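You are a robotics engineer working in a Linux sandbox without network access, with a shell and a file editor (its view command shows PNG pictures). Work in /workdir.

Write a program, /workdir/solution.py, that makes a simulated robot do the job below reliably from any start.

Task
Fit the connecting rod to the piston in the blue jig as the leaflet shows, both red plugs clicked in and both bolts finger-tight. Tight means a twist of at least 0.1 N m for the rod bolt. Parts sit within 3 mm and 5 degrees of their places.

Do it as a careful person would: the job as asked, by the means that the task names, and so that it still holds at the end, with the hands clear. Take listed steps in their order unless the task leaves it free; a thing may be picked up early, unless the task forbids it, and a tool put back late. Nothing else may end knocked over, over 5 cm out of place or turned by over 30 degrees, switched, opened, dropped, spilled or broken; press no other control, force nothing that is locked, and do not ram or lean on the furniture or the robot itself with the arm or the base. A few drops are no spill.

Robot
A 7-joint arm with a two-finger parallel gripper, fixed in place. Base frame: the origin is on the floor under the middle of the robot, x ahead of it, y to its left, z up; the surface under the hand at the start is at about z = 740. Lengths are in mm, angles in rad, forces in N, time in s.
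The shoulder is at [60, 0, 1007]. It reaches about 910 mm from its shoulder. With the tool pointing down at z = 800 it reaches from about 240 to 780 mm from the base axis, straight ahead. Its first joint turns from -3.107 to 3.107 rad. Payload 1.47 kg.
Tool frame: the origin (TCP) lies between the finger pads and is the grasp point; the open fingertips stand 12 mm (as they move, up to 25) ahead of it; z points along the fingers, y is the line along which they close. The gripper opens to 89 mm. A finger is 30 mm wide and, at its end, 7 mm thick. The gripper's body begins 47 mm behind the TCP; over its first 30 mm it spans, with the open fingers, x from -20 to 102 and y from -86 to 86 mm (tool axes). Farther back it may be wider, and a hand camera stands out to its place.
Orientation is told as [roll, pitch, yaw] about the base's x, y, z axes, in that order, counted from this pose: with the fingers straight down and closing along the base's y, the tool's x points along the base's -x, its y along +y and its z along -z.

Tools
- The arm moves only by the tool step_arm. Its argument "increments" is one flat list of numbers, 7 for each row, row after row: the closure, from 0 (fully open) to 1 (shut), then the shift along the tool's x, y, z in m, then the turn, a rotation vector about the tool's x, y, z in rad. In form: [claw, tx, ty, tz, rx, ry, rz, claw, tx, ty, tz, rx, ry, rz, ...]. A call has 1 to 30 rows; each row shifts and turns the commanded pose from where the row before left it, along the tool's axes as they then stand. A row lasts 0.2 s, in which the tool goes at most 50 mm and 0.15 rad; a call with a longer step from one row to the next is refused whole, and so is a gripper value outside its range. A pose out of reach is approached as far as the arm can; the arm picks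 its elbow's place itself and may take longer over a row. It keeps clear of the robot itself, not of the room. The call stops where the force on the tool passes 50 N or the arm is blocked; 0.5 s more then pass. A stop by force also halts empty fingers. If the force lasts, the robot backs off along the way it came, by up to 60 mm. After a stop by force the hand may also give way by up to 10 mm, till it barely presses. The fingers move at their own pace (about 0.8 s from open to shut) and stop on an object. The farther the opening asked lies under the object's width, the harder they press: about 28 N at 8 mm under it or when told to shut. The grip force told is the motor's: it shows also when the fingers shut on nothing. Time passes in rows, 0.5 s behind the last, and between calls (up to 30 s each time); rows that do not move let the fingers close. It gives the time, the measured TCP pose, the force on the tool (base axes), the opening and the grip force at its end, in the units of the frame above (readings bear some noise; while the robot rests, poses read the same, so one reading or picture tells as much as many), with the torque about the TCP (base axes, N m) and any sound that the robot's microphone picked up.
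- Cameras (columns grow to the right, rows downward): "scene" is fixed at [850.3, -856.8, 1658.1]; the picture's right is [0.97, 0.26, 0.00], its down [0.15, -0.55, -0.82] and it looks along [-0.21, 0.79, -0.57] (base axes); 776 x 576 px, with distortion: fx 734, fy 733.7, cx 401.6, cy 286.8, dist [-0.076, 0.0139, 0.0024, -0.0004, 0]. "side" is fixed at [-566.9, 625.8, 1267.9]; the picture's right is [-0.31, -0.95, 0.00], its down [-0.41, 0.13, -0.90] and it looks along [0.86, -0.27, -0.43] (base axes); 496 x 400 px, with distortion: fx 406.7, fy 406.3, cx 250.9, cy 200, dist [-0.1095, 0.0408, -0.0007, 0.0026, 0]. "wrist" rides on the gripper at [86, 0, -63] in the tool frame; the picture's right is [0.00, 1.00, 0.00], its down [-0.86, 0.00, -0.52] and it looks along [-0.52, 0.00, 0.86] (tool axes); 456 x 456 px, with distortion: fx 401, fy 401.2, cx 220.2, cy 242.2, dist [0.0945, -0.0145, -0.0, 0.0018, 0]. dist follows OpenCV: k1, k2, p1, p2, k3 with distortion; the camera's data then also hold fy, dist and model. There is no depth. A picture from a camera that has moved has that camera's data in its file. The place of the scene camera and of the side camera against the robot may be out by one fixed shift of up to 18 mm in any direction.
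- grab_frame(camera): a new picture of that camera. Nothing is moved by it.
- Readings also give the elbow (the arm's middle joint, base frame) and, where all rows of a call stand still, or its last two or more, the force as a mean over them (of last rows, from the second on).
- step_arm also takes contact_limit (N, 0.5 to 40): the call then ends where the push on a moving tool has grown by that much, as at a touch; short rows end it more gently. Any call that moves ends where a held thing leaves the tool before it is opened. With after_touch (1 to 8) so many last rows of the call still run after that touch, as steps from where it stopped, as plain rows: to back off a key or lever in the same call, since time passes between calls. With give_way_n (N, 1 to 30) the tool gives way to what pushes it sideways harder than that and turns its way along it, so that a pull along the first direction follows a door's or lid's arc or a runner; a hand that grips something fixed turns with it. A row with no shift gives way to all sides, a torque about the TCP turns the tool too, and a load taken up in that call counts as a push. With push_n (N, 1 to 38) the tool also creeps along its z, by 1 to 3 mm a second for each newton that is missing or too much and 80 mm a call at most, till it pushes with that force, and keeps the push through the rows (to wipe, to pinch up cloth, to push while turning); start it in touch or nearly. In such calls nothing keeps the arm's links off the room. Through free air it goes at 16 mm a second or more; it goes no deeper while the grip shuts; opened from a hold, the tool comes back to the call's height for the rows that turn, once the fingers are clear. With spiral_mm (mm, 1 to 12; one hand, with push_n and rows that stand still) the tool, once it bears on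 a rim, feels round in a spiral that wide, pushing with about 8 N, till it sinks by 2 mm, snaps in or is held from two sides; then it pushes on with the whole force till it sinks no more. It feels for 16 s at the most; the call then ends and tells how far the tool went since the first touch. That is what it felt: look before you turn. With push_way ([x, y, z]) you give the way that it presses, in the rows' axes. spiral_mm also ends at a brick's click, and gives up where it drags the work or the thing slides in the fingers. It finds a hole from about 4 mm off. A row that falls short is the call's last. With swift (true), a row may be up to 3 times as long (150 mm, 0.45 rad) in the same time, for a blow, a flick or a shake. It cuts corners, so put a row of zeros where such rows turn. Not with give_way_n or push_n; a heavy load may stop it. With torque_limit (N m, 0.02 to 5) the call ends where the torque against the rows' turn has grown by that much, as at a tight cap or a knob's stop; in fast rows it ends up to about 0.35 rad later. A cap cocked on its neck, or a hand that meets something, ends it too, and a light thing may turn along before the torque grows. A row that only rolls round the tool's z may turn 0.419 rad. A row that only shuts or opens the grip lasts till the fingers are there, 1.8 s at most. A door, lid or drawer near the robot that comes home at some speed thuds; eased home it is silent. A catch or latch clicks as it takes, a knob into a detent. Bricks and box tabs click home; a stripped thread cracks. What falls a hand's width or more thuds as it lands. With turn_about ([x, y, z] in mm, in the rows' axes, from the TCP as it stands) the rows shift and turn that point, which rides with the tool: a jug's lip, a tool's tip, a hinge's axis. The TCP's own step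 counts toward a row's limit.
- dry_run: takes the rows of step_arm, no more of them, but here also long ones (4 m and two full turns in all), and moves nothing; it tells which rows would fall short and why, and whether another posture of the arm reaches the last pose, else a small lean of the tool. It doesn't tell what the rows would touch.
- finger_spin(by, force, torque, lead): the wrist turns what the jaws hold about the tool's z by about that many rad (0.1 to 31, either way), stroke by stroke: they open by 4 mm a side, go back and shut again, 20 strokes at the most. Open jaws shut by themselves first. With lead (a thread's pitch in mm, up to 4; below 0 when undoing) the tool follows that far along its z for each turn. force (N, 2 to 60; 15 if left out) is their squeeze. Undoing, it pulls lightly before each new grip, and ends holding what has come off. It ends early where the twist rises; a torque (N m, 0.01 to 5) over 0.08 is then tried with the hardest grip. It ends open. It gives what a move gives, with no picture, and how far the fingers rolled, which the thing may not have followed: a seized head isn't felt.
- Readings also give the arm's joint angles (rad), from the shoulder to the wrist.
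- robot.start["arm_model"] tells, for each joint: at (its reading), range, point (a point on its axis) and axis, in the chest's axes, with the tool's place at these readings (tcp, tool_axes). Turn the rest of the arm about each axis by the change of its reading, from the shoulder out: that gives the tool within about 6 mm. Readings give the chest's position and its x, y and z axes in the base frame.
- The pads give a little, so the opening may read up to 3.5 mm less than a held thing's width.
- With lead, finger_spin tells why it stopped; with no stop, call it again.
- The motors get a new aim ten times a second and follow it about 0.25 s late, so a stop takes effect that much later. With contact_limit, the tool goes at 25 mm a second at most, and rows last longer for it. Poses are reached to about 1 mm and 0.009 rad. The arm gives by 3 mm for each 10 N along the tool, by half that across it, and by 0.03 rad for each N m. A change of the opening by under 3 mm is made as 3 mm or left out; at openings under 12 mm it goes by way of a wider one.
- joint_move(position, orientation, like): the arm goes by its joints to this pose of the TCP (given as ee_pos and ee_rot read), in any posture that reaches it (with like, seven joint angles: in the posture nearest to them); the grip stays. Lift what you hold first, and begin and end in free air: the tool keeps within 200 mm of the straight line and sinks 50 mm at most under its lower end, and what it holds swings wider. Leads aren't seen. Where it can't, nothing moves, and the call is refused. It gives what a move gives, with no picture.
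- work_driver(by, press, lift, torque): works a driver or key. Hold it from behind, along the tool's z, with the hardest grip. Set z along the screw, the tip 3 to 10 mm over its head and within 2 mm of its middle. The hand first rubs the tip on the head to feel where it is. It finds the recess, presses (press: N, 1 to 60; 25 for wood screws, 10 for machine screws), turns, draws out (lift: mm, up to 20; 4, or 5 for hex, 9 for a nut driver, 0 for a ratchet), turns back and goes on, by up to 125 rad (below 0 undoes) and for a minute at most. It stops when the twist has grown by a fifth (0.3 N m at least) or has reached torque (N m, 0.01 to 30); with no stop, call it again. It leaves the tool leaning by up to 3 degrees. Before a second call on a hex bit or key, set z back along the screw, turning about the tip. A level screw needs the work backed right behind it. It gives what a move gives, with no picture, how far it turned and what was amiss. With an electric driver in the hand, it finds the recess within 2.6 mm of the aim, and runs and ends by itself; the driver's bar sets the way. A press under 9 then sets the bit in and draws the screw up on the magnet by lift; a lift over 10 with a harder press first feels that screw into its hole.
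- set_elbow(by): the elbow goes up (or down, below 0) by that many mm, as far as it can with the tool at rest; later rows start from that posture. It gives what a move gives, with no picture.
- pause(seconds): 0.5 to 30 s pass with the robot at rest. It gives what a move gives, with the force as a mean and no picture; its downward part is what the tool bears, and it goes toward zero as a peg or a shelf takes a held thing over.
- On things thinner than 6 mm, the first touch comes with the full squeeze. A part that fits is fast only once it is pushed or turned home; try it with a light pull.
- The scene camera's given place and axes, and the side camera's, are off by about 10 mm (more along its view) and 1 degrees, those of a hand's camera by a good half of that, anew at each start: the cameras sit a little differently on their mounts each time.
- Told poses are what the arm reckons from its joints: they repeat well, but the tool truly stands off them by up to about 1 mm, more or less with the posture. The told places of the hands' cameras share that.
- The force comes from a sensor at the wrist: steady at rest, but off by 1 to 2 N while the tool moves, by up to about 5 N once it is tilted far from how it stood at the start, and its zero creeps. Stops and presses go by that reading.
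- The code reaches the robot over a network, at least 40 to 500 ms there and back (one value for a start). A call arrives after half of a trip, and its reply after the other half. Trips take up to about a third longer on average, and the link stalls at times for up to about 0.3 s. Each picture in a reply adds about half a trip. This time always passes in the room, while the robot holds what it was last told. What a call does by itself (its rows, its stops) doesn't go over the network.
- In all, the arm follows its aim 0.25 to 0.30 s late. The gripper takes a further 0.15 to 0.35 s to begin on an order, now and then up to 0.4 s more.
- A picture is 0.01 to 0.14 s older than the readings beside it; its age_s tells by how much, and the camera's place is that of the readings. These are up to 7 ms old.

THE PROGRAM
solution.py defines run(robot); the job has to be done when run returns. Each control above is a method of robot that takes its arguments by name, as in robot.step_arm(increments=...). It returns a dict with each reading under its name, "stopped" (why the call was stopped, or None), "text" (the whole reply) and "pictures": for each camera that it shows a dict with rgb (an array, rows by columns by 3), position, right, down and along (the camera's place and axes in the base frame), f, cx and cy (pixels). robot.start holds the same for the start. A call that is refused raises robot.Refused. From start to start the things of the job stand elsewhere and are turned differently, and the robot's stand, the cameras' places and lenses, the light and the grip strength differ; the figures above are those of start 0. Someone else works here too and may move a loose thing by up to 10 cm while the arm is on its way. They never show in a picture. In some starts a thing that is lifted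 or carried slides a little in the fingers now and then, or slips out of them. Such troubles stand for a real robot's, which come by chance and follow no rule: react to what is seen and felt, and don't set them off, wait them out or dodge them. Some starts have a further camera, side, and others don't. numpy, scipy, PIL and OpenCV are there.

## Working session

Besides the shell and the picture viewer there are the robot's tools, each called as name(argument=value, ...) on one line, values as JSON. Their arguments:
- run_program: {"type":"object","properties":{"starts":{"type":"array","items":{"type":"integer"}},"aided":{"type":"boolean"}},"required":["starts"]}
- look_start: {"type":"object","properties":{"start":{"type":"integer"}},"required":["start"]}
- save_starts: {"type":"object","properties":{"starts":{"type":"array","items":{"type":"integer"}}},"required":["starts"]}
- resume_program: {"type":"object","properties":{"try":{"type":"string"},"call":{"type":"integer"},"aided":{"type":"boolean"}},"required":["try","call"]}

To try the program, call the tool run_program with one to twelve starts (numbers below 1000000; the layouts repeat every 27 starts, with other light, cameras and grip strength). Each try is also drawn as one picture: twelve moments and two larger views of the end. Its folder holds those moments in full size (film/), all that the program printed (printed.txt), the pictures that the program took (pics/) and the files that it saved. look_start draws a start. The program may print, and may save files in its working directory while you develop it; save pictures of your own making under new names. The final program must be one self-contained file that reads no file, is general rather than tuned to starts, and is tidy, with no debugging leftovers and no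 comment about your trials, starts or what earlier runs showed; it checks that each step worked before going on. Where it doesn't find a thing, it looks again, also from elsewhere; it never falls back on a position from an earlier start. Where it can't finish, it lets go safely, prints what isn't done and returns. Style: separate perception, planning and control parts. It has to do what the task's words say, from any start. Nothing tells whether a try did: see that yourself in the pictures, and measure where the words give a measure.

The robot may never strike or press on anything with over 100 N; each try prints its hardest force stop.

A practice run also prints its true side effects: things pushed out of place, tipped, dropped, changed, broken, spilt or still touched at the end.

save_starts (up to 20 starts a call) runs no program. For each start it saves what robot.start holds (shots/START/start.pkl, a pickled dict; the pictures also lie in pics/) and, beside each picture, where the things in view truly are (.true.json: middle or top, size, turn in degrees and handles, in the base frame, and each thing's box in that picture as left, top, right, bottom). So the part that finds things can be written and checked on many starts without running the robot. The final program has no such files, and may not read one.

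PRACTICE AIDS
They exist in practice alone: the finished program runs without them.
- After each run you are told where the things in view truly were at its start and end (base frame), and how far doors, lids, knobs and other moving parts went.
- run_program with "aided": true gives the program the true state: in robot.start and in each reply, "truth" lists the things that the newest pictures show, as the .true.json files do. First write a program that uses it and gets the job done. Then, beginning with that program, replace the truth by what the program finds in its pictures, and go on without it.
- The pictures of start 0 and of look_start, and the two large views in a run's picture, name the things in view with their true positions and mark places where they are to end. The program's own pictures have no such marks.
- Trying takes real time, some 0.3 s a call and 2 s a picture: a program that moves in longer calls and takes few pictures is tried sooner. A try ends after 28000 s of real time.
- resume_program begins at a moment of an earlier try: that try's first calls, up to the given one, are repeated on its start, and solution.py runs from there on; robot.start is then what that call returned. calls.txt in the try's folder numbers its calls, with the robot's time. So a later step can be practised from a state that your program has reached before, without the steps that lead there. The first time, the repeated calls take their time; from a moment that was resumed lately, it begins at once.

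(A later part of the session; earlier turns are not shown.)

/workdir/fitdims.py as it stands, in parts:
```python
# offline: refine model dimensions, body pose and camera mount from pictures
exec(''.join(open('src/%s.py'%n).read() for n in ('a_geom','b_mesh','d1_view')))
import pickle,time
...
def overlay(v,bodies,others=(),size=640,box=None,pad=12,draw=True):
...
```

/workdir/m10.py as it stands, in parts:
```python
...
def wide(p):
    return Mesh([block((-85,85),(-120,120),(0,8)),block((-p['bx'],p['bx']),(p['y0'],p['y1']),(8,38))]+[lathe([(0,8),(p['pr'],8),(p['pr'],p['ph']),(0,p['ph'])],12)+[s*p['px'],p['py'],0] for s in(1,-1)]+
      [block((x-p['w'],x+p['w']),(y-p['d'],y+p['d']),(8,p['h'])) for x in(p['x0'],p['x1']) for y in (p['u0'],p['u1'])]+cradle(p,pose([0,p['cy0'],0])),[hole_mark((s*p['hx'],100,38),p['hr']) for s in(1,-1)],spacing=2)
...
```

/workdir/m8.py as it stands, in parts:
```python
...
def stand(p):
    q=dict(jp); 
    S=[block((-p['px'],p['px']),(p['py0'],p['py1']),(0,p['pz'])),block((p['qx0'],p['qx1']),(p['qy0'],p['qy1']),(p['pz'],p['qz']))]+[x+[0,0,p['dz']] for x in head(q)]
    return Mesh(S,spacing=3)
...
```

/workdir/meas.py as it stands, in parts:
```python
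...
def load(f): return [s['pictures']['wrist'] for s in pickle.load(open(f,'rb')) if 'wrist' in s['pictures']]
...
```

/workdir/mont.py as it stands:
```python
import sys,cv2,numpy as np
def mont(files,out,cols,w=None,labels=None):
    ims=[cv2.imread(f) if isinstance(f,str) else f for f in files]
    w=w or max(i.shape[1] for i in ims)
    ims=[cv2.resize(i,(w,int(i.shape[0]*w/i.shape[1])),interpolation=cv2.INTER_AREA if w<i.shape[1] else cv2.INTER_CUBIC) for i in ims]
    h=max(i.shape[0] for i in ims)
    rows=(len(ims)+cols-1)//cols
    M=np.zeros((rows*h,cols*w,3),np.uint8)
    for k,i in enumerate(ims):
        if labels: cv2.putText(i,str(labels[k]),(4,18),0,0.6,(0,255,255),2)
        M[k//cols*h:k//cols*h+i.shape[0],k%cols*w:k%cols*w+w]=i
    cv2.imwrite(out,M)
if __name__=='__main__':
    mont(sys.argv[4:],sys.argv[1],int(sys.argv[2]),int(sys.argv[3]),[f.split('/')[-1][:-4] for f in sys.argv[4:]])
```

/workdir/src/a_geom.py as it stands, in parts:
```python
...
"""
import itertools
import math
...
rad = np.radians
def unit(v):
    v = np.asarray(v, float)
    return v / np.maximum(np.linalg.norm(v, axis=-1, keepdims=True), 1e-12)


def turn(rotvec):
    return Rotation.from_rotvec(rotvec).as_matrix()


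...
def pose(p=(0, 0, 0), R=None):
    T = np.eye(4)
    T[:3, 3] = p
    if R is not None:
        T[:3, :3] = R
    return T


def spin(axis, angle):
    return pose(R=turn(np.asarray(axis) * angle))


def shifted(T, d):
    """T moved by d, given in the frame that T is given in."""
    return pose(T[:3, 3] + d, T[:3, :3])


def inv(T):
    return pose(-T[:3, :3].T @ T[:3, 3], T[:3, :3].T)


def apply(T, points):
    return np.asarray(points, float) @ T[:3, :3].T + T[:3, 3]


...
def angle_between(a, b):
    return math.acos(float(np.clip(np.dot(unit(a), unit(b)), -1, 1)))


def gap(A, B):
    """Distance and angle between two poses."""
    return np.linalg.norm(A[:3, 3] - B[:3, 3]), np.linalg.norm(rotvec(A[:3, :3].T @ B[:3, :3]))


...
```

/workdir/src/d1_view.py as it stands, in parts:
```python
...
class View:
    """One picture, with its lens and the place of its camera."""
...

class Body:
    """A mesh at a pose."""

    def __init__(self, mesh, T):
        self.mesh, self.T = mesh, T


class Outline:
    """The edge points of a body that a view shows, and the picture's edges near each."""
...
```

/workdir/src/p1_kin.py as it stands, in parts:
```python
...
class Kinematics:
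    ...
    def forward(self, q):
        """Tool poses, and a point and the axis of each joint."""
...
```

View /workdir/v/a.png

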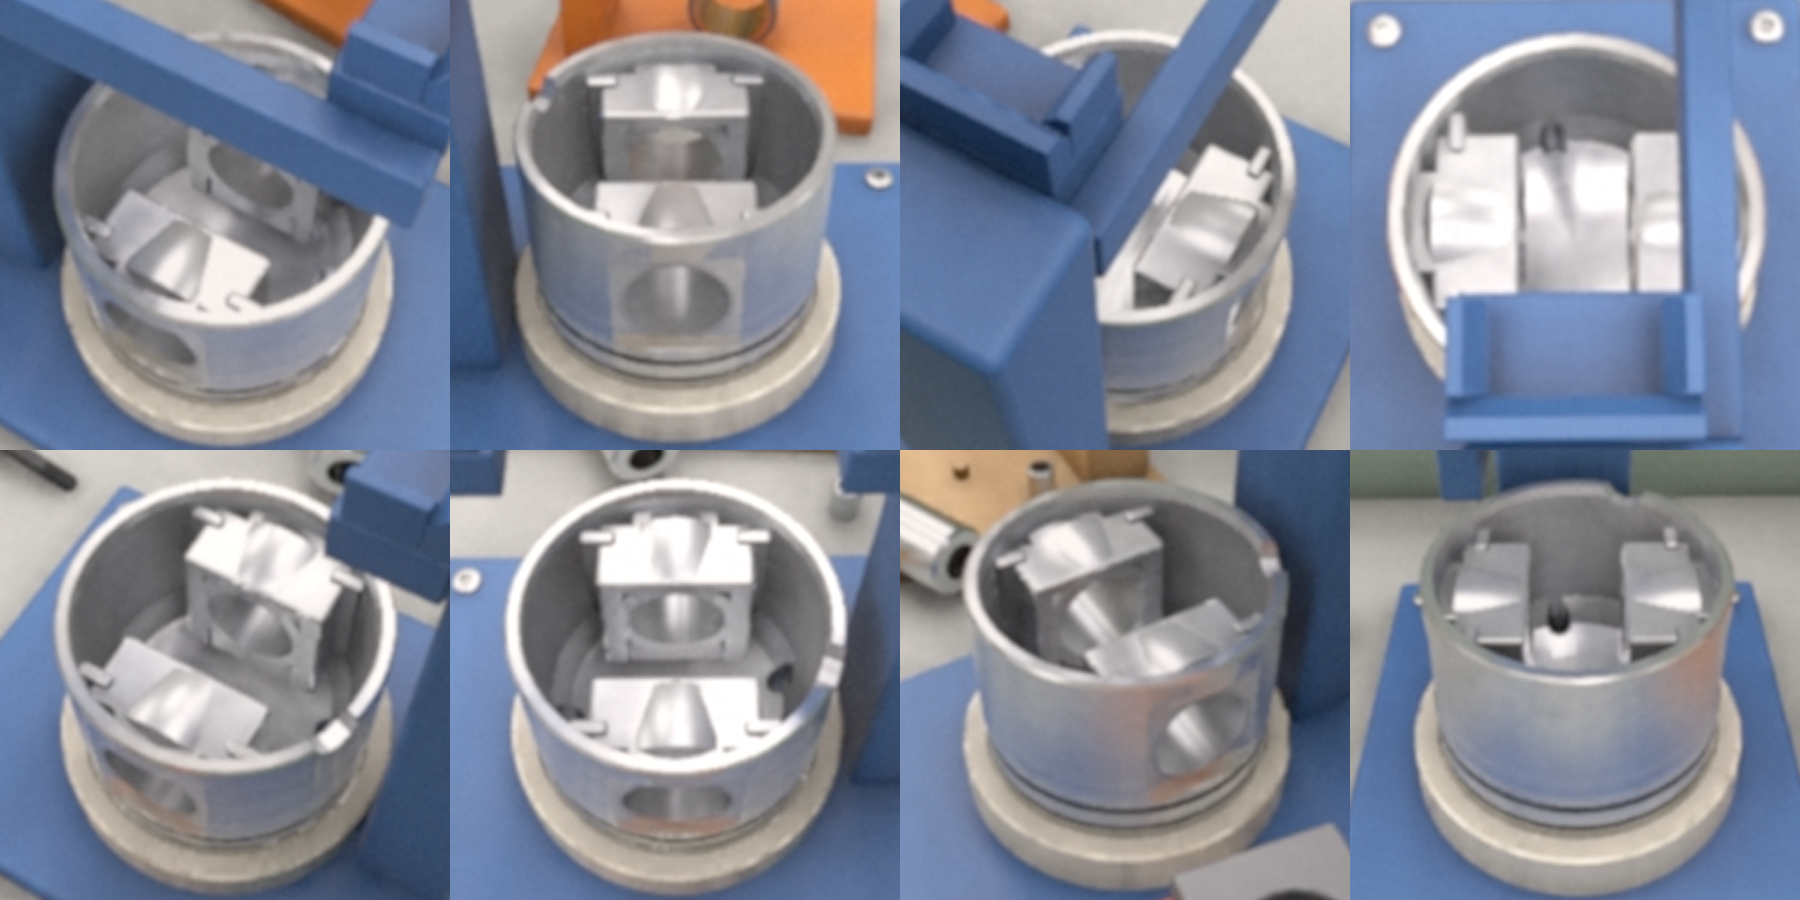

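```bash
cd /workdir && mkdir -p old && cp src/b_mesh.py old/b_mesh.py && sed -i "s#open('src/%s.py'%n).read() for n in ('a_geom','b_mesh','d1_view')#open(n+'.py').read() for n in ('src/a_geom','old/b_mesh','old/d1_view')#" fitdims.py && cp src/d1_view.py old/ && cat > src/b_mesh.py <<'E'
class Solid:
    """A closed body: its triangles, and a function for the signed distance from its skin."""

    def __init__(self, triangles, distance):
        self.triangles, self.distance = np.asarray(triangles, float), distance
        self.low, self.high = self.triangles.min((0, 1)), self.triangles.max((0, 1))

    def at(self, T):
        back = inv(T)
        return Solid(apply(T, self.triangles), lambda points: self.distance(apply(back, points)))


def from_excess(excess):
    """Signed distance of points that lie outside by excess along each axis."""
    return np.linalg.norm(np.maximum(excess, 0), axis=-1) + np.minimum(excess.max(-1), 0)


def outline_distance(outline, cell=0.25, border=20):
    """Function for the signed distance from a closed plane outline."""
    outline = np.array(outline, float)
    cell = max(cell, np.ptp(outline, axis=0).max() / 500)
    low, high = outline.min(0) - border, outline.max(0) + border
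    inside = np.zeros(np.ceil((high - low) / cell).astype(int)[::-1] + 1, np.uint8)
    cv2.fillPoly(inside, [np.round((outline - low) / cell * 16).astype(np.int32)], 1, shift=4)
    outer, inner = (cv2.distanceTransform(m, cv2.DIST_L2, cv2.DIST_MASK_PRECISE) for m in (1 - inside, inside))
    field = (outer - np.maximum(inner - 1, 0)) * cell

    def distance(points):
        near = np.clip(points, low, high)
        column, row = np.round((near - low) / cell).astype(int).T
        return field[row, column] + np.linalg.norm(points - near, axis=-1)
    return distance


def extruded(outline, x0, x1):
    """Triangles of the body between x0 and x1 whose (y, z) outline runs anticlockwise."""
    def left_of(a, b, c):
        return (b[0] - a[0]) * (c[1] - a[1]) - (b[1] - a[1]) * (c[0] - a[0])

    ring = [tuple(p) for p in outline]
    faces = []
    for a, b in zip(ring, ring[1:] + ring[:1]):
        faces += [[(x0, *a), (x0, *b), (x1, *b)], [(x0, *a), (x1, *b), (x1, *a)]]
    while len(ring) > 2:
        for i in range(len(ring)):
            ear = a, b, c = ring[i - 2], ring[i - 1], ring[i]
            if left_of(a, b, c) > 1e-9 and not any(
                    min(left_of(a, b, p), left_of(b, c, p), left_of(c, a, p)) > -1e-9
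                    for p in ring if p not in ear):
                break
        faces += [[(x1, *a), (x1, *b), (x1, *c)], [(x0, *c), (x0, *b), (x0, *a)]]
        del ring[i - 1]
    return faces


def prism(outline, x0, x1):
    flat = outline_distance(outline)
    return Solid(extruded(outline, x0, x1), lambda p: from_excess(
        np.column_stack([flat(p[:, 1:]), np.abs(p[:, 0] - (x0 + x1) / 2) - (x1 - x0) / 2])))


def block(xs, ys, zs):
    low, high = np.sort([xs, ys, zs]).T
    outline = [(low[1], low[2]), (high[1], low[2]), (high[1], high[2]), (low[1], high[2])]
    return Solid(extruded(outline, low[0], high[0]),
                 lambda p: from_excess(np.abs(p - (low + high) / 2) - (high - low) / 2))


def lathe(profile, facets=24):
    """Solid turned about z whose (radius, z) profile runs anticlockwise."""
    angles = np.arange(facets + 1) % facets * 2 * np.pi / facets
    rings = [np.column_stack([r * np.cos(angles), r * np.sin(angles), z + 0 * angles]) for r, z in profile]
    faces = []
    for i, (low, high) in enumerate(zip(rings, rings[1:])):
        if profile[i][0] > 0:
            faces.append(np.stack([low[:-1], low[1:], high[1:]], 1))
        if profile[i + 1][0] > 0:
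            faces.append(np.stack([low[:-1], high[1:], high[:-1]], 1))
    flat = outline_distance([(r or -5, z) for r, z in profile])
    return Solid(np.concatenate(faces), lambda p: flat(np.column_stack([np.hypot(p[:, 0], p[:, 1]), p[:, 2]])))


def tube(inner, outer, z0, z1, facets=24, chamfer=0.0):
    wall = [(outer - chamfer, z0), (outer, z0 + chamfer), (outer, z1 - chamfer), (outer - chamfer, z1)]
    return lathe([(inner, z0), *(wall if chamfer else wall[1:3]), (inner, z1), (inner, z0)], facets)


def arc(radius, start, end, steps=12, centre=(0, 0)):
    angles = np.linspace(start, end, steps + 1)
    return [(centre[0] + radius * math.cos(a), centre[1] + radius * math.sin(a)) for a in angles]


def hole_mark(centre, radius, T=np.eye(4)):
    """The rim of a hole in a face that looks along z, as edges of a Mesh."""
    rim = apply(T, [(*p, centre[2]) for p in arc(radius, 0, 2 * np.pi, 20, centre)])
    normals = np.tile(T[:3, 2], (len(rim) - 1, 1))
    return np.stack([rim[:-1], rim[1:], normals, normals], 1)


class Mesh:
    """The solids of a thing, and points along the edges that may show in a picture."""

    def __init__(self, solids, marks=(), spacing=2.0):
        self.solids = solids
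        self.triangles = np.concatenate([s.triangles for s in solids])
        self.normals = self._normals(self.triangles)
        edges = np.concatenate([self._edges(s.triangles) for s in solids] + list(marks))
        a, b, first, second = edges.transpose(1, 0, 2)
        length = np.linalg.norm(b - a, axis=1)
        counts = np.maximum(1, np.round(length / spacing)).astype(int)
        which = np.repeat(np.arange(len(edges)), counts)
        share = np.concatenate([(np.arange(n) + 0.5) / n for n in counts])
        self.points = a[which] + share[:, None] * (b - a)[which]
        self.tangents = unit(b - a)[which]
        self.lengths = (length / counts)[which]
        self.sides = np.stack([first, second])[:, which]
        bend = np.sum(first * second, axis=1)
        self.sharp = ((bend < math.cos(rad(28))) | (bend > 0.99999))[which]
        self.corners = np.unique(self.triangles.reshape(-1, 3).round(3), axis=0)
        self.low, self.high = self.corners.min(0), self.corners.max(0)
        self.middle = (self.low + self.high) / 2
        self.radius = np.linalg.norm(self.corners - self.middle, axis=1).max()

    @staticmethod
    def _normals(t):
        return unit(np.cross(t[:, 1] - t[:, 0], t[:, 2] - t[:, 0]))

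    @classmethod
    def _edges(cls, triangles):
        """Rows of: both ends of an edge and the normals of its two faces."""
        seen, edges = {}, []
        for corners, normal in zip(triangles, cls._normals(triangles)):
            keys = [tuple(c) for c in corners.round(4) + 0.0]
            for i, j in ((0, 1), (1, 2), (2, 0)):
                other = seen.get((keys[j], keys[i]))
                seen[keys[i], keys[j]] = normal
                if other is not None and np.dot(other, normal) < 0.9999:
                    edges.append([corners[i], corners[j], normal, other])
        return np.array(edges)

    def distance(self, points, reach):
        """Signed distances of the points from the thing; those over reach are told as reach."""
        flat = points.reshape(-1, 3)
        found = np.full(len(flat), float(reach))
        near = np.flatnonzero(in_box(flat, self.low - reach, self.high + reach))
        for solid in self.solids if len(near) else ():
            index = near[in_box(flat[near], solid.low - reach, solid.high + reach)]
            if len(index):
                found[index] = np.minimum(found[index], solid.distance(flat[index]))
        return found.reshape(points.shape[:-1])


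class Body:
    """A mesh at a pose."""

    def __init__(self, mesh, T):
        self.mesh, self.T = mesh, T

    @property
    def middle(self):
        return apply(self.T, self.mesh.middle)


E
cat >> src/a_geom.py <<'E'
def in_box(points, low, high):
    inside = (points > low) & (points < high)
    return inside[..., 0] & inside[..., 1] & inside[..., 2]


def grid(*axes):
    return np.array(list(itertools.product(*axes)), float)


def thinned(points, cell):
    """One of the points from each cube of that size."""
    return points[np.unique(np.floor(points / cell), axis=0, return_index=True)[1]]


Z_TO_X = spin(Y, np.pi / 2)
HALF_TURN = spin(Z, np.pi)
UPSIDE_DOWN = spin(X, np.pi)


E
python3 - <<'E'
s=open('/workdir/src/d1_view.py').read()
s=s.replace('''class Body:
    """A mesh at a pose."""

    def __init__(self, mesh, T):
        self.mesh, self.T = mesh, T


''','')
open('/workdir/src/d1_view.py','w').write(s)
E
tail -c 600 src/a_geom.py | head -8; cat > t5.py <<'E'
exec(open('fitdims.py').read())
import json
ims=[]
for i in (0,1,19):
    d=pickle.load(open(f'shots/{i}/start.pkl','rb')); th={t['name']:t for t in json.load(open(f'shots/{i}/pics/000_scene.true.json'))['things']}
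    t=th['rod leaflet']; T=pose([*t['centre'][:2],740],turn(Z*rad(t['yaw'])))
    m=Mesh([prism([(-96,0),(96,0),(96,3),(40,265)],-210,210)],spacing=6)
    for c in ('scene','side'):
        if c in d['pictures']:
            v=View(d['pictures'][c]); im=overlay(v,[Body(m,T)],size=450,pad=25); ims.append(im[::-1,::-1].copy())
mont(ims,'v/a.png',3)
E
python3 t5.py
```

```text
    return pose(A[:3, 3] + s * (B[:3, 3] - A[:3, 3]),
                A[:3, :3] @ turn(s * rotvec(A[:3, :3].T @ B[:3, :3])))


def in_box(points, low, high):
    inside = (points > low) & (points < high)
    return inside[..., 0] & inside[..., 1] & inside[..., 2]
```

View /workdir/v/a.png

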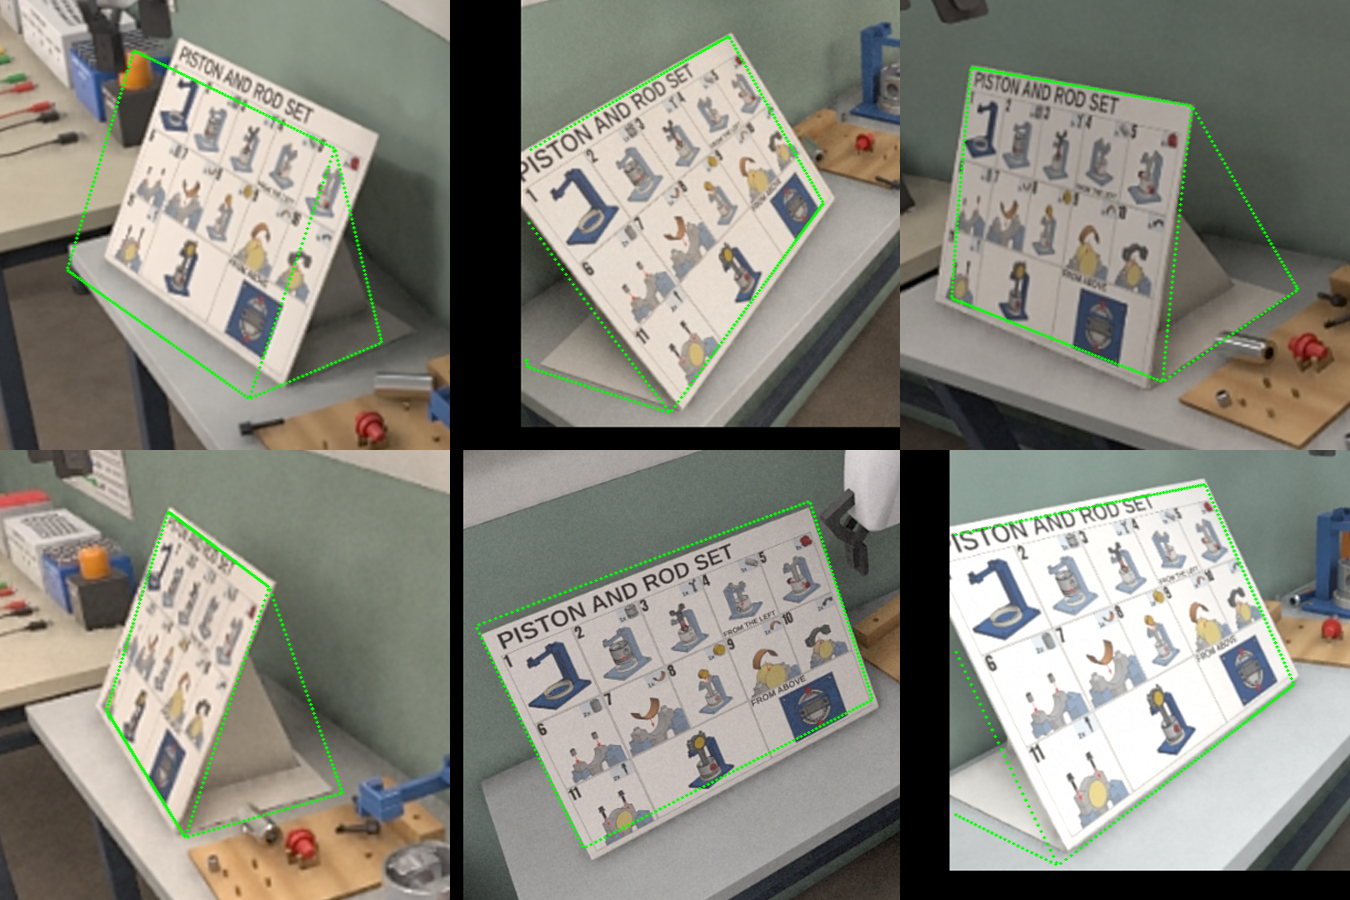

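```bash
cd /workdir && cat > src/c_models.py <<'E'
# ======================================================================================
# The things of the job
# ======================================================================================

SPLIT_HEIGHT = 196.1      # of the rod's split face, when the rod hangs in the jig
STAND_HEIGHT = 168.0      # of the same face in the orange stand
PIN_HEIGHT = 60.8
PISTON_FLAT = 39.5
BOLT_SPAN = 36.5
CAP_BOSS = 23.7
BOARD_TOP = 8.0
BENCH = np.array([[-880, -172], [620, 158]])


def hanger(split):
    """The two pockets that carry the rod's ears, and the bar that joins them."""
    ledge, chamfer, top = split - 25.4, split - 18.9, split - 15.0
    pocket = [block((-18, 18), (30.2, 51.8), (split - 37.3, ledge)),
              prism([(46, ledge), (51.8, ledge), (51.8, top), (49, top), (46, chamfer)], -18, 18)]
    cheek = [(12.55, ledge), (18, ledge), (18, top), (15.5, top), (12.55, chamfer)]
    pocket += [prism(cheek, 32.2, 45.8).at(spin(Z, np.pi / 2)), prism(cheek, -45.8, -32.2).at(spin(Z, -np.pi / 2))]
    return [block((-25.9, -18), (-51.8, 51.8), (split - 49.2, split - 34.3)),
            *pocket, *(solid.at(HALF_TURN) for solid in pocket)]


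def cradle(T):
    """The posts on which a plug lies, its stem along x."""
    posts = [block((-19, -13), (-3, 3), (8, 19))]
    for side in (1, -1):
        posts += [block((1.2, 5.8), (14 * side, 17.5 * side), (8, 24.6)),
                  block((17.2, 22.9), (7.6 * side, 11.3 * side), (8, 26))]
    return [post.at(T) for post in posts]


def half_bearing(boss, inner=26.65, outer=33.7):
    """The arch that is both the cap and, upside down, the rod's big end."""
    rise = math.asin(boss / outer)
    return prism([(inner, 0), (45.5, 0), (45.5, boss), *arc(outer, rise, np.pi - rise, 10),
                  (-45.5, boss), (-45.5, 0), *arc(inner, np.pi, 0, 16)[:-1]], -12, 12)


def piston():
    flat = math.acos(PISTON_FLAT / 42.6)
    side = arc(42.6, flat - np.pi / 2, np.pi / 2 - flat, 12)
    waist = prism(side + [(-y, -z) for y, z in side], 42, 80).at(spin(Y, -np.pi / 2))
    solids = [lathe([(0, 11.5), (42.6, 11.5), (42.6, 42), (0, 42)], 32), tube(39.3, 42.6, 80, 88.2, 32)]
    holes = [hole_mark((0, 0, PISTON_FLAT), 13.8, pose((0, 0, PIN_HEIGHT)) @ spin(Y, turned))
             for turned in (np.pi / 2, -np.pi / 2)]
    return Mesh(solids + [waist], holes)


JIG = Mesh([block((-69.4, 69.4), (-84.6, 84.6), (0, 11.5)), block((-25, 17.2), (52.6, 79.4), (11.5, 169.3)),
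            tube(43, 50.1, 11.5, 27, 32), *hanger(SPLIT_HEIGHT)],
           [hole_mark((x, y, 13.7), 4.5) for x, y in grid((-58, 58), (-73, 73))], 3)
PISTON = piston()
STAND = Mesh([block((-44.5, 44.5), (-59.5, 79.7), (0, 10)), block((-25.5, 17.7), (53.1, 67.4), (10, 141)),
              *hanger(STAND_HEIGHT)], spacing=3)
WIDE_BOARD = Mesh([block((-85, 85), (-120, 120), (0, BOARD_TOP)), block((-70, 70), (85.5, 115.5), (8, 38)),
                   *(lathe([(0, 8), (3.6, 8), (3.6, 15), (0, 15)], 12).at(pose((x, 40, 0))) for x in (-35, 35)),
                   *(block((x - 2.9, x + 2.9), (y - 1.8, y + 1.8), (8, 19)) for x, y in grid((-10, 30), (-69, -101))),
                   *cradle(pose((0, -20, 0)))], [hole_mark((x, 100, 38), 4.5) for x in (-35, 35)], 3)
NARROW_BOARD = Mesh([block((-45, 45), (-120, 120), (0, BOARD_TOP)),
                     *(block((-half, half), (y - 1.85, y + 1.85), (8, top))
                       for half, y, top in ((16, 97.6, 15), (16, 53.6, 15), (10, 4.5, 16.4), (10, -43.8, 16.4))),
                     *cradle(pose((0, -90, 0)) @ HALF_TURN)], spacing=3)
LEAFLET = Mesh([prism([(-96, 3), (-90, 0), (45, 262), (39, 265)], -210, 210), block((-170, 170), (-88, 96), (0, 3)),
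                prism([(-88, 3), (90, 3), (-8, 160)], -110, 110)], spacing=6)
ROOM = Mesh([block(BENCH[:, 0], BENCH[:, 1], (-60, 0)), block((-1500, 1500), (BENCH[1, 1], 400), (-60, 1200)),
             block((-1500, 1500), (130, 400), (425, 1200))], spacing=500)
PEDESTAL = Mesh([block((-160, 220), (-200, 240), (600, 740)), block((-260, 20), (60, 300), (1520, 1720)),
                 lathe([(0, 740), (40, 740), (40, 1600), (0, 1600)]).at(pose((-120, 190, 0)))], spacing=500)
TRUNK = Mesh([lathe([(0, 740), (75, 740), (115, 940), (115, 1080), (0, 1080)]).at(pose((60, 0, 0)))], spacing=500)


class Grip:
    """A family of ways to hold a part, all with the jaws closing along the same line.

    The pads should cover `need` of the contact points; `toward` is the tool's way at no tilt.
    Slides and depths tell how far beside and past the anchor the fingertips may stand.
    """

    def __init__(self, width, across, toward, anchor, contacts, need, tilts, slides, depths, cost=0.0):
        self.width, self.across, self.toward, self.anchor = width, across, toward, np.array(anchor, float)
        self.contacts, self.need, self.cost = contacts, need, cost
        self.tilts, self.slides, self.depths = rad(np.array(tilts, float)), slides, depths


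class Kind:
    """A kind of loose part: its shape, the turns that leave it alike, its rests and its grips."""

    def __init__(self, name, mesh, colour, rests, grips, lathed=False, reversible=False):
        self.name, self.mesh, self.colour, self.grips, self.lathed = name, mesh, colour, grips, lathed
        self.rests = [shifted(T, -Z * apply(T, mesh.corners)[:, 2].min()) for T in rests]
        turns = [spin(Z, a) for a in np.arange(24) * np.pi / 12] if lathed else [np.eye(4), HALF_TURN]
        self.alike = np.array(turns + [T @ UPSIDE_DOWN for T in turns if reversible])
        self.skin = thinned(mesh.points, 5)

    def misfit(self, T, goal):
        """How far, in mm and rad, the part at T is from the goal."""
        D = inv(goal) @ T
        angles = [angle_between(D[:3, 2], S[:3, 2]) if self.lathed else gap(D, S)[1] for S in self.alike]
        return np.linalg.norm(apply(D, self.mesh.middle) - self.mesh.middle), min(angles)


def on_axis(z0, z1):
    return grid([0], [0], np.arange(z0, z1 + 0.1))


def on_face(mesh, x, limit=46):
    points = grid([x], np.arange(-limit, limit + 1), np.arange(-35, 36))
    return points[mesh.distance(points, 1) < -0.2] * [0, 1, 1]


def span(start, stop, step):
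    return np.arange(start, stop + step / 2, step)


def make_rod():
    shank = [(-9.3, -120), (9.3, -120), (13.8, -42), (20, -28), (-20, -28), (-13.8, -42)]
    mesh = Mesh([half_bearing(25.4).at(UPSIDE_DOWN), prism(shank, -7.7, 7.7),
                 tube(13.9, 18.2, -12, 12, 32).at(pose((0, 0, PIN_HEIGHT - SPLIT_HEIGHT)) @ Z_TO_X)],
                [hole_mark((0, y, 0), 6.2) for y in (-BOLT_SPAN, BOLT_SPAN)])
    grips = [Grip(24, X, -Z, (0, 0, -30), on_face(mesh, 11), 160, span(-40, 40, 10), span(-12, 12, 4), span(0, 9, 1.5))]
    return Kind("rod", mesh, "steel", [Z_TO_X], grips)


def make_pin():
    grips = [Grip(27, Y, -X, (0, 0, 0), on_axis(-30, 30), 16, span(-50, 50, 10), span(0, 30, 5), span(4, 28, 4))]
    return Kind("pin", Mesh([tube(7.2, 13.5, -32, 32, 32, 1.5)]), "steel", [Z_TO_X, np.eye(4)], grips, True, True)


def make_plug():
    profile = [(0, -20), (7, -20), (7.75, -19.2), (7.75, -2.6), (16.4, -2.6), (16.4, 0), (13.05, 0), (13.05, 6),
               (12.3, 6.8), (7.08, 6.8), (7.08, 23.5), (5.4, 26), (0, 26)]
    grips = [Grip(15.5, Y, -X, (0, 0, -11), on_axis(-19, -4), 13, span(-90, 10, 10), span(-16, 16, 2), span(3, 15, 3))]
    rests = [spin(Y, rad(69)), spin(Y, rad(116)), np.eye(4)]
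    return Kind("plug", Mesh([lathe(profile, 32)], spacing=1.5), "red", rests, grips, True)


def make_sleeve():
    mesh = Mesh([tube(4, 5.7, -8, 8, 24, 0.8)], spacing=1.5)
    grips = [Grip(11.4, Y, -Z, (0, 0, 4), on_axis(-7, 7), 5, span(-90, 90, 15), span(-12, 12, 6), span(1.5, 10.5, 1.5))]
    return Kind("sleeve", mesh, "steel", [np.eye(4), Z_TO_X], grips, True, True)


def make_shell():
    mesh = Mesh([prism(arc(26.4, 0, np.pi, 16) + arc(24.4, np.pi, 0, 16), -11.85, 11.85)])
    bow = np.array([(0, *p) for p in arc(25.4, 0, np.pi, 80)])
    tilts = [*span(-45, 45, 15), *span(135, 225, 15)]
    grips = [Grip(23.7, X, -Z, (0, 0, 25.4), bow, 24, tilts, span(-18, 18, 6), span(-1.5, 6, 1.5)),
             Grip(52.8, Y, -Z, (0, 0, 2), grid(span(-11, 11, 1), [0], [2]), 14, span(-135, 135, 45), span(-8, 8, 4),
                  span(2, 14, 4), 1.0)]
    return Kind("shell", mesh, "copper", [np.eye(4), UPSIDE_DOWN, Z_TO_X], grips)


def make_core():
    profile = [(0, -15.8), (28, -15.8), (28, -13.6), (24.3, -13.6), (24.3, 13.6), (28, 13.6), (28, 15.8), (0, 15.8)]
    disc = np.array([(*p, 0) for p in grid(span(-27, 27, 3), span(-27, 27, 3)) if np.hypot(*p) < 27])
    grips = [Grip(31.6, Z, -X, (0, 0, 0), disc, 70, [0], [0], span(-12, 8, 4)),
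             Grip(56, Y, -Z, (0, 0, 0), grid([0], [0], (-14.7, 14.7)), 2, span(-60, 60, 15), span(-12, 12, 4),
                  span(0, 16, 4), 1.0)]
    return Kind("core", Mesh([lathe(profile, 32)]), "yellow", [Z_TO_X, np.eye(4)], grips, True, True)


def make_cap():
    mesh = Mesh([half_bearing(CAP_BOSS)], [hole_mark((0, y, CAP_BOSS), 4.2) for y in (-BOLT_SPAN, BOLT_SPAN)])
    grips = [Grip(24, X, -Z, (0, 0, 30), on_face(mesh, 11, 30), 70, span(-50, 50, 10), span(-12, 12, 3),
                  span(0, 9, 1.5))]
    return Kind("cap", mesh, "steel", [np.eye(4), Z_TO_X], grips)


def make_bolt():
    shank = [(0, -37.7), (2.9, -37.7), (3.67, -36.9), (3.67, 0), (8.3, 0), (8.3, 1.3), (0, 1.3)]
    mesh = Mesh([lathe(shank, 20), lathe([(0, 1.3), (7, 1.3), (7, 11), (0, 11)], 16)], spacing=1.5)
    grips = [Grip(13.6, Y, -Z, (0, 0, 6), on_axis(2, 10), 6, span(-90, 90, 15), span(-15, 15, 1.5), span(1.5, 7.5, 2)),
             Grip(7.3, Y, -X, (0, 0, -17), on_axis(-36, -2), 20, span(-45, 45, 15), span(-6, 6, 3), span(3, 12, 1.5))]
    return Kind("bolt", mesh, "steel", [spin(Y, rad(83)), UPSIDE_DOWN], grips, True)


ROD, PIN, PLUG, SLEEVE = make_rod(), make_pin(), make_plug(), make_sleeve()
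SHELL, CORE, CAP, BOLT = make_shell(), make_core(), make_cap(), make_bolt()


class Part(Body):
    """A loose part at a pose."""

    def __init__(self, kind, T):
        super().__init__(kind.mesh, T)
        self.kind = kind


def fingertip(opening):
    """How far the fingertips stand ahead of the TCP."""
    return math.sqrt(55 ** 2 - (opening / 2 - 9) ** 2) - 30


E
cat > src/p2_room.py <<'E'
class Balls:
    """A cluster of balls that stands for a piece of the robot, or for what it carries."""

    def __init__(self, *sets):
        self.centres = np.concatenate([centres for _, centres in sets])
        self.radii = np.concatenate([np.full(len(centres), float(radius)) for radius, centres in sets])
        self.middle = (self.centres.min(0) + self.centres.max(0)) / 2
        self.bound = np.max(np.linalg.norm(self.centres - self.middle, axis=1) + self.radii)

    def clearance(self, poses, bodies, cap):
        """Least distance, up to cap, of the cluster from the bodies at each of the poses."""
        least = np.full(len(poses), float(cap))
        middles = poses[:, :3, :3] @ self.middle + poses[:, :3, 3]
        for body in bodies:
            reach = self.bound + cap
            near = np.flatnonzero((least > -1) & (body.mesh.distance(apply(inv(body.T), middles), reach + 1) < reach))
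            for index in np.array_split(near, 1 + len(near) // 2000) if len(near) else ():
                local = inv(body.T) @ poses[index]
                points = self.centres @ local[:, :3, :3].transpose(0, 2, 1) + local[:, None, :3, 3]
                found = body.mesh.distance(points, self.radii.max() + cap) - self.radii
                least[index] = np.minimum(least[index], found.min(1))
        return least


def both_sides(points):
    return np.concatenate([points, points * [1, -1, 1]])


@functools.lru_cache(None)
def blades(opening):
    """The thin ends of the fingers, which have to go close to things."""
    half, tip = opening / 2, fingertip(opening)
    points = grid(span(-15.4, 15.4, 3.85), (half, half + 3.7, half + 7.4), tip - span(0, 16, 4))
    skin = (np.abs(points[:, 0]) > 15) | (np.abs(points[:, 1] - half - 3.7) > 1) | (points[:, 2] > tip - 1)
    return Balls((0, both_sides(points[skin])),
                 (6, both_sides(grid((-10.5, -3.5, 3.5, 10.5), [half + 6.5], tip - span(22, 43, 7)))))


@functools.lru_cache(None)
def bulk(opening):
    """The rest of the hand: knuckles, body, camera and wrist."""
    half, tip = opening / 2, fingertip(opening)
    link = math.asin((half - 9) / 55) + rad(24.4)
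    knuckle = np.array([0, 35 + 55.5 * math.sin(link), -91 + 55.5 * math.cos(link)])
    links = np.concatenate([np.linspace(end, knuckle, 5) for end in ([0, 35, -91], [0, half + 22, tip - 61])])
    return [Balls((10, both_sides(links)), (10, both_sides(grid((-6, 6), [half + 11], [tip - 50])))),
            Balls((13, grid((-9, 9), span(-38, 38, 19), [-59])), (28, grid([0], (-24, 0, 24), [-90])),
                  (37, grid([0], (-12, 12), [-125])), (14, grid([-43], (-6, 6), (-90, -108)))),
            Balls((20, grid([90], (-10, 0, 10), [-82])), (12, np.linspace([45, 0, -121], [75, 0, -98], 3))),
            Balls((44, grid([0], [0], span(-215, -165, 25))), (55, grid([0], [0], [-245])))]


def load_of(kind, hold):
    """A part that is held with the tool at `hold` in its own frame."""
    return Balls((0, apply(inv(hold), kind.skin)))


class Space:
    """Tells how clear of a set of bodies the robot stays."""

    def __init__(self, kinematics, bodies):
        self.kinematics = kinematics
        self.bodies = [*bodies, Body(PEDESTAL, np.eye(4))]

    def of_bulk(self, poses, opening, cap):
        least = np.full(len(poses), float(cap))
        for balls in bulk(opening):
            index = np.flatnonzero(least > 0)
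            found = balls.clearance(poses[index], [*self.bodies, Body(TRUNK, np.eye(4))], cap)
            least[index] = np.minimum(least[index], found)
        return least

    def of_blades(self, poses, opening, cap):
        return blades(opening).clearance(poses, self.bodies, cap)

    def of_arm(self, q, cap):
        _, joints, _ = self.kinematics.forward(q)
        elbow, wrist, neck = joints[:, 3], joints[:, 5], joints[:, 6]
        shares = np.linspace(0, 1, 6)[:, None, None]
        centres = np.concatenate([elbow + shares * (wrist - elbow), [(wrist + neck) / 2]])
        radii = np.array([105, 95, 85, 75, 70, 70, 65])[:, None]
        found = [body.mesh.distance(apply(inv(body.T), centres), 105 + cap) - radii for body in self.bodies]
        found.append(TRUNK.distance(centres[3:], 105 + cap) - radii[3:])
        return np.minimum(np.concatenate(found).min(0), cap)

    def is_clear(self, q, opening, load, near, wide):
        """Whether, in all postures q, blades and load keep the distance near and all else wide."""
        poses = self.kinematics.forward(q)[0] if isinstance(q, np.ndarray) else q
        return bool(self.of_bulk(poses, opening, wide + 1).min() > wide
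                    and self.of_blades(poses, opening, near + 1).min() > near
                    and (load is None or load.clearance(poses, self.bodies, near + 1).min() > near)
                    and self.of_arm(q, wide + 1).min() > wide)


E
sed -i 's/^import itertools/import functools\nimport itertools/' src/a_geom.py
cat > t6.py <<'E'
import time;t=time.time()
exec(''.join(open('src/%s.py'%n).read() for n in ('a_geom','b_mesh','c_models','d1_view','p1_kin','p2_room')))
print(time.time()-t)
for k in (ROD,PIN,PLUG,SLEEVE,SHELL,CORE,CAP,BOLT): print(k.name,len(k.mesh.points),len(k.mesh.triangles),len(k.skin),[len(g.tilts)*len(g.slides)*len(g.depths)*2 for g in k.grips],[len(g.contacts) for g in k.grips])
print(len(JIG.points),len(blades(20).centres),PIN.mesh.distance(np.array([[0,13.5,0],[0,15,0],[0,10,0],[0,0,0],[0,10,40.]]),20), SHELL.mesh.distance(np.array([[0,0,26.4],[0,0,24.4],[0,0,25.4],[0,0,28]]),5))
E
python3 t6.py
```

```text
0.5328431129455566
rod 1950 400 586 [882] [1411]
pin 2240 384 392 [1078] [61]
plug 1536 704 196 [1870] [16]
sleeve 696 288 48 [910] [15]
shell 572 132 144 [1176, 280] [81, 23]
core 1024 384 328 [12, 630] [249, 2]
cap 708 124 232 [1386] [631]
bolt 840 264 72 [2184, 490] [9, 35]
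2208 246 [ 0.    1.5  -2.75  7.25  8.  ] [ 0.   0.  -1.   1.5]
```

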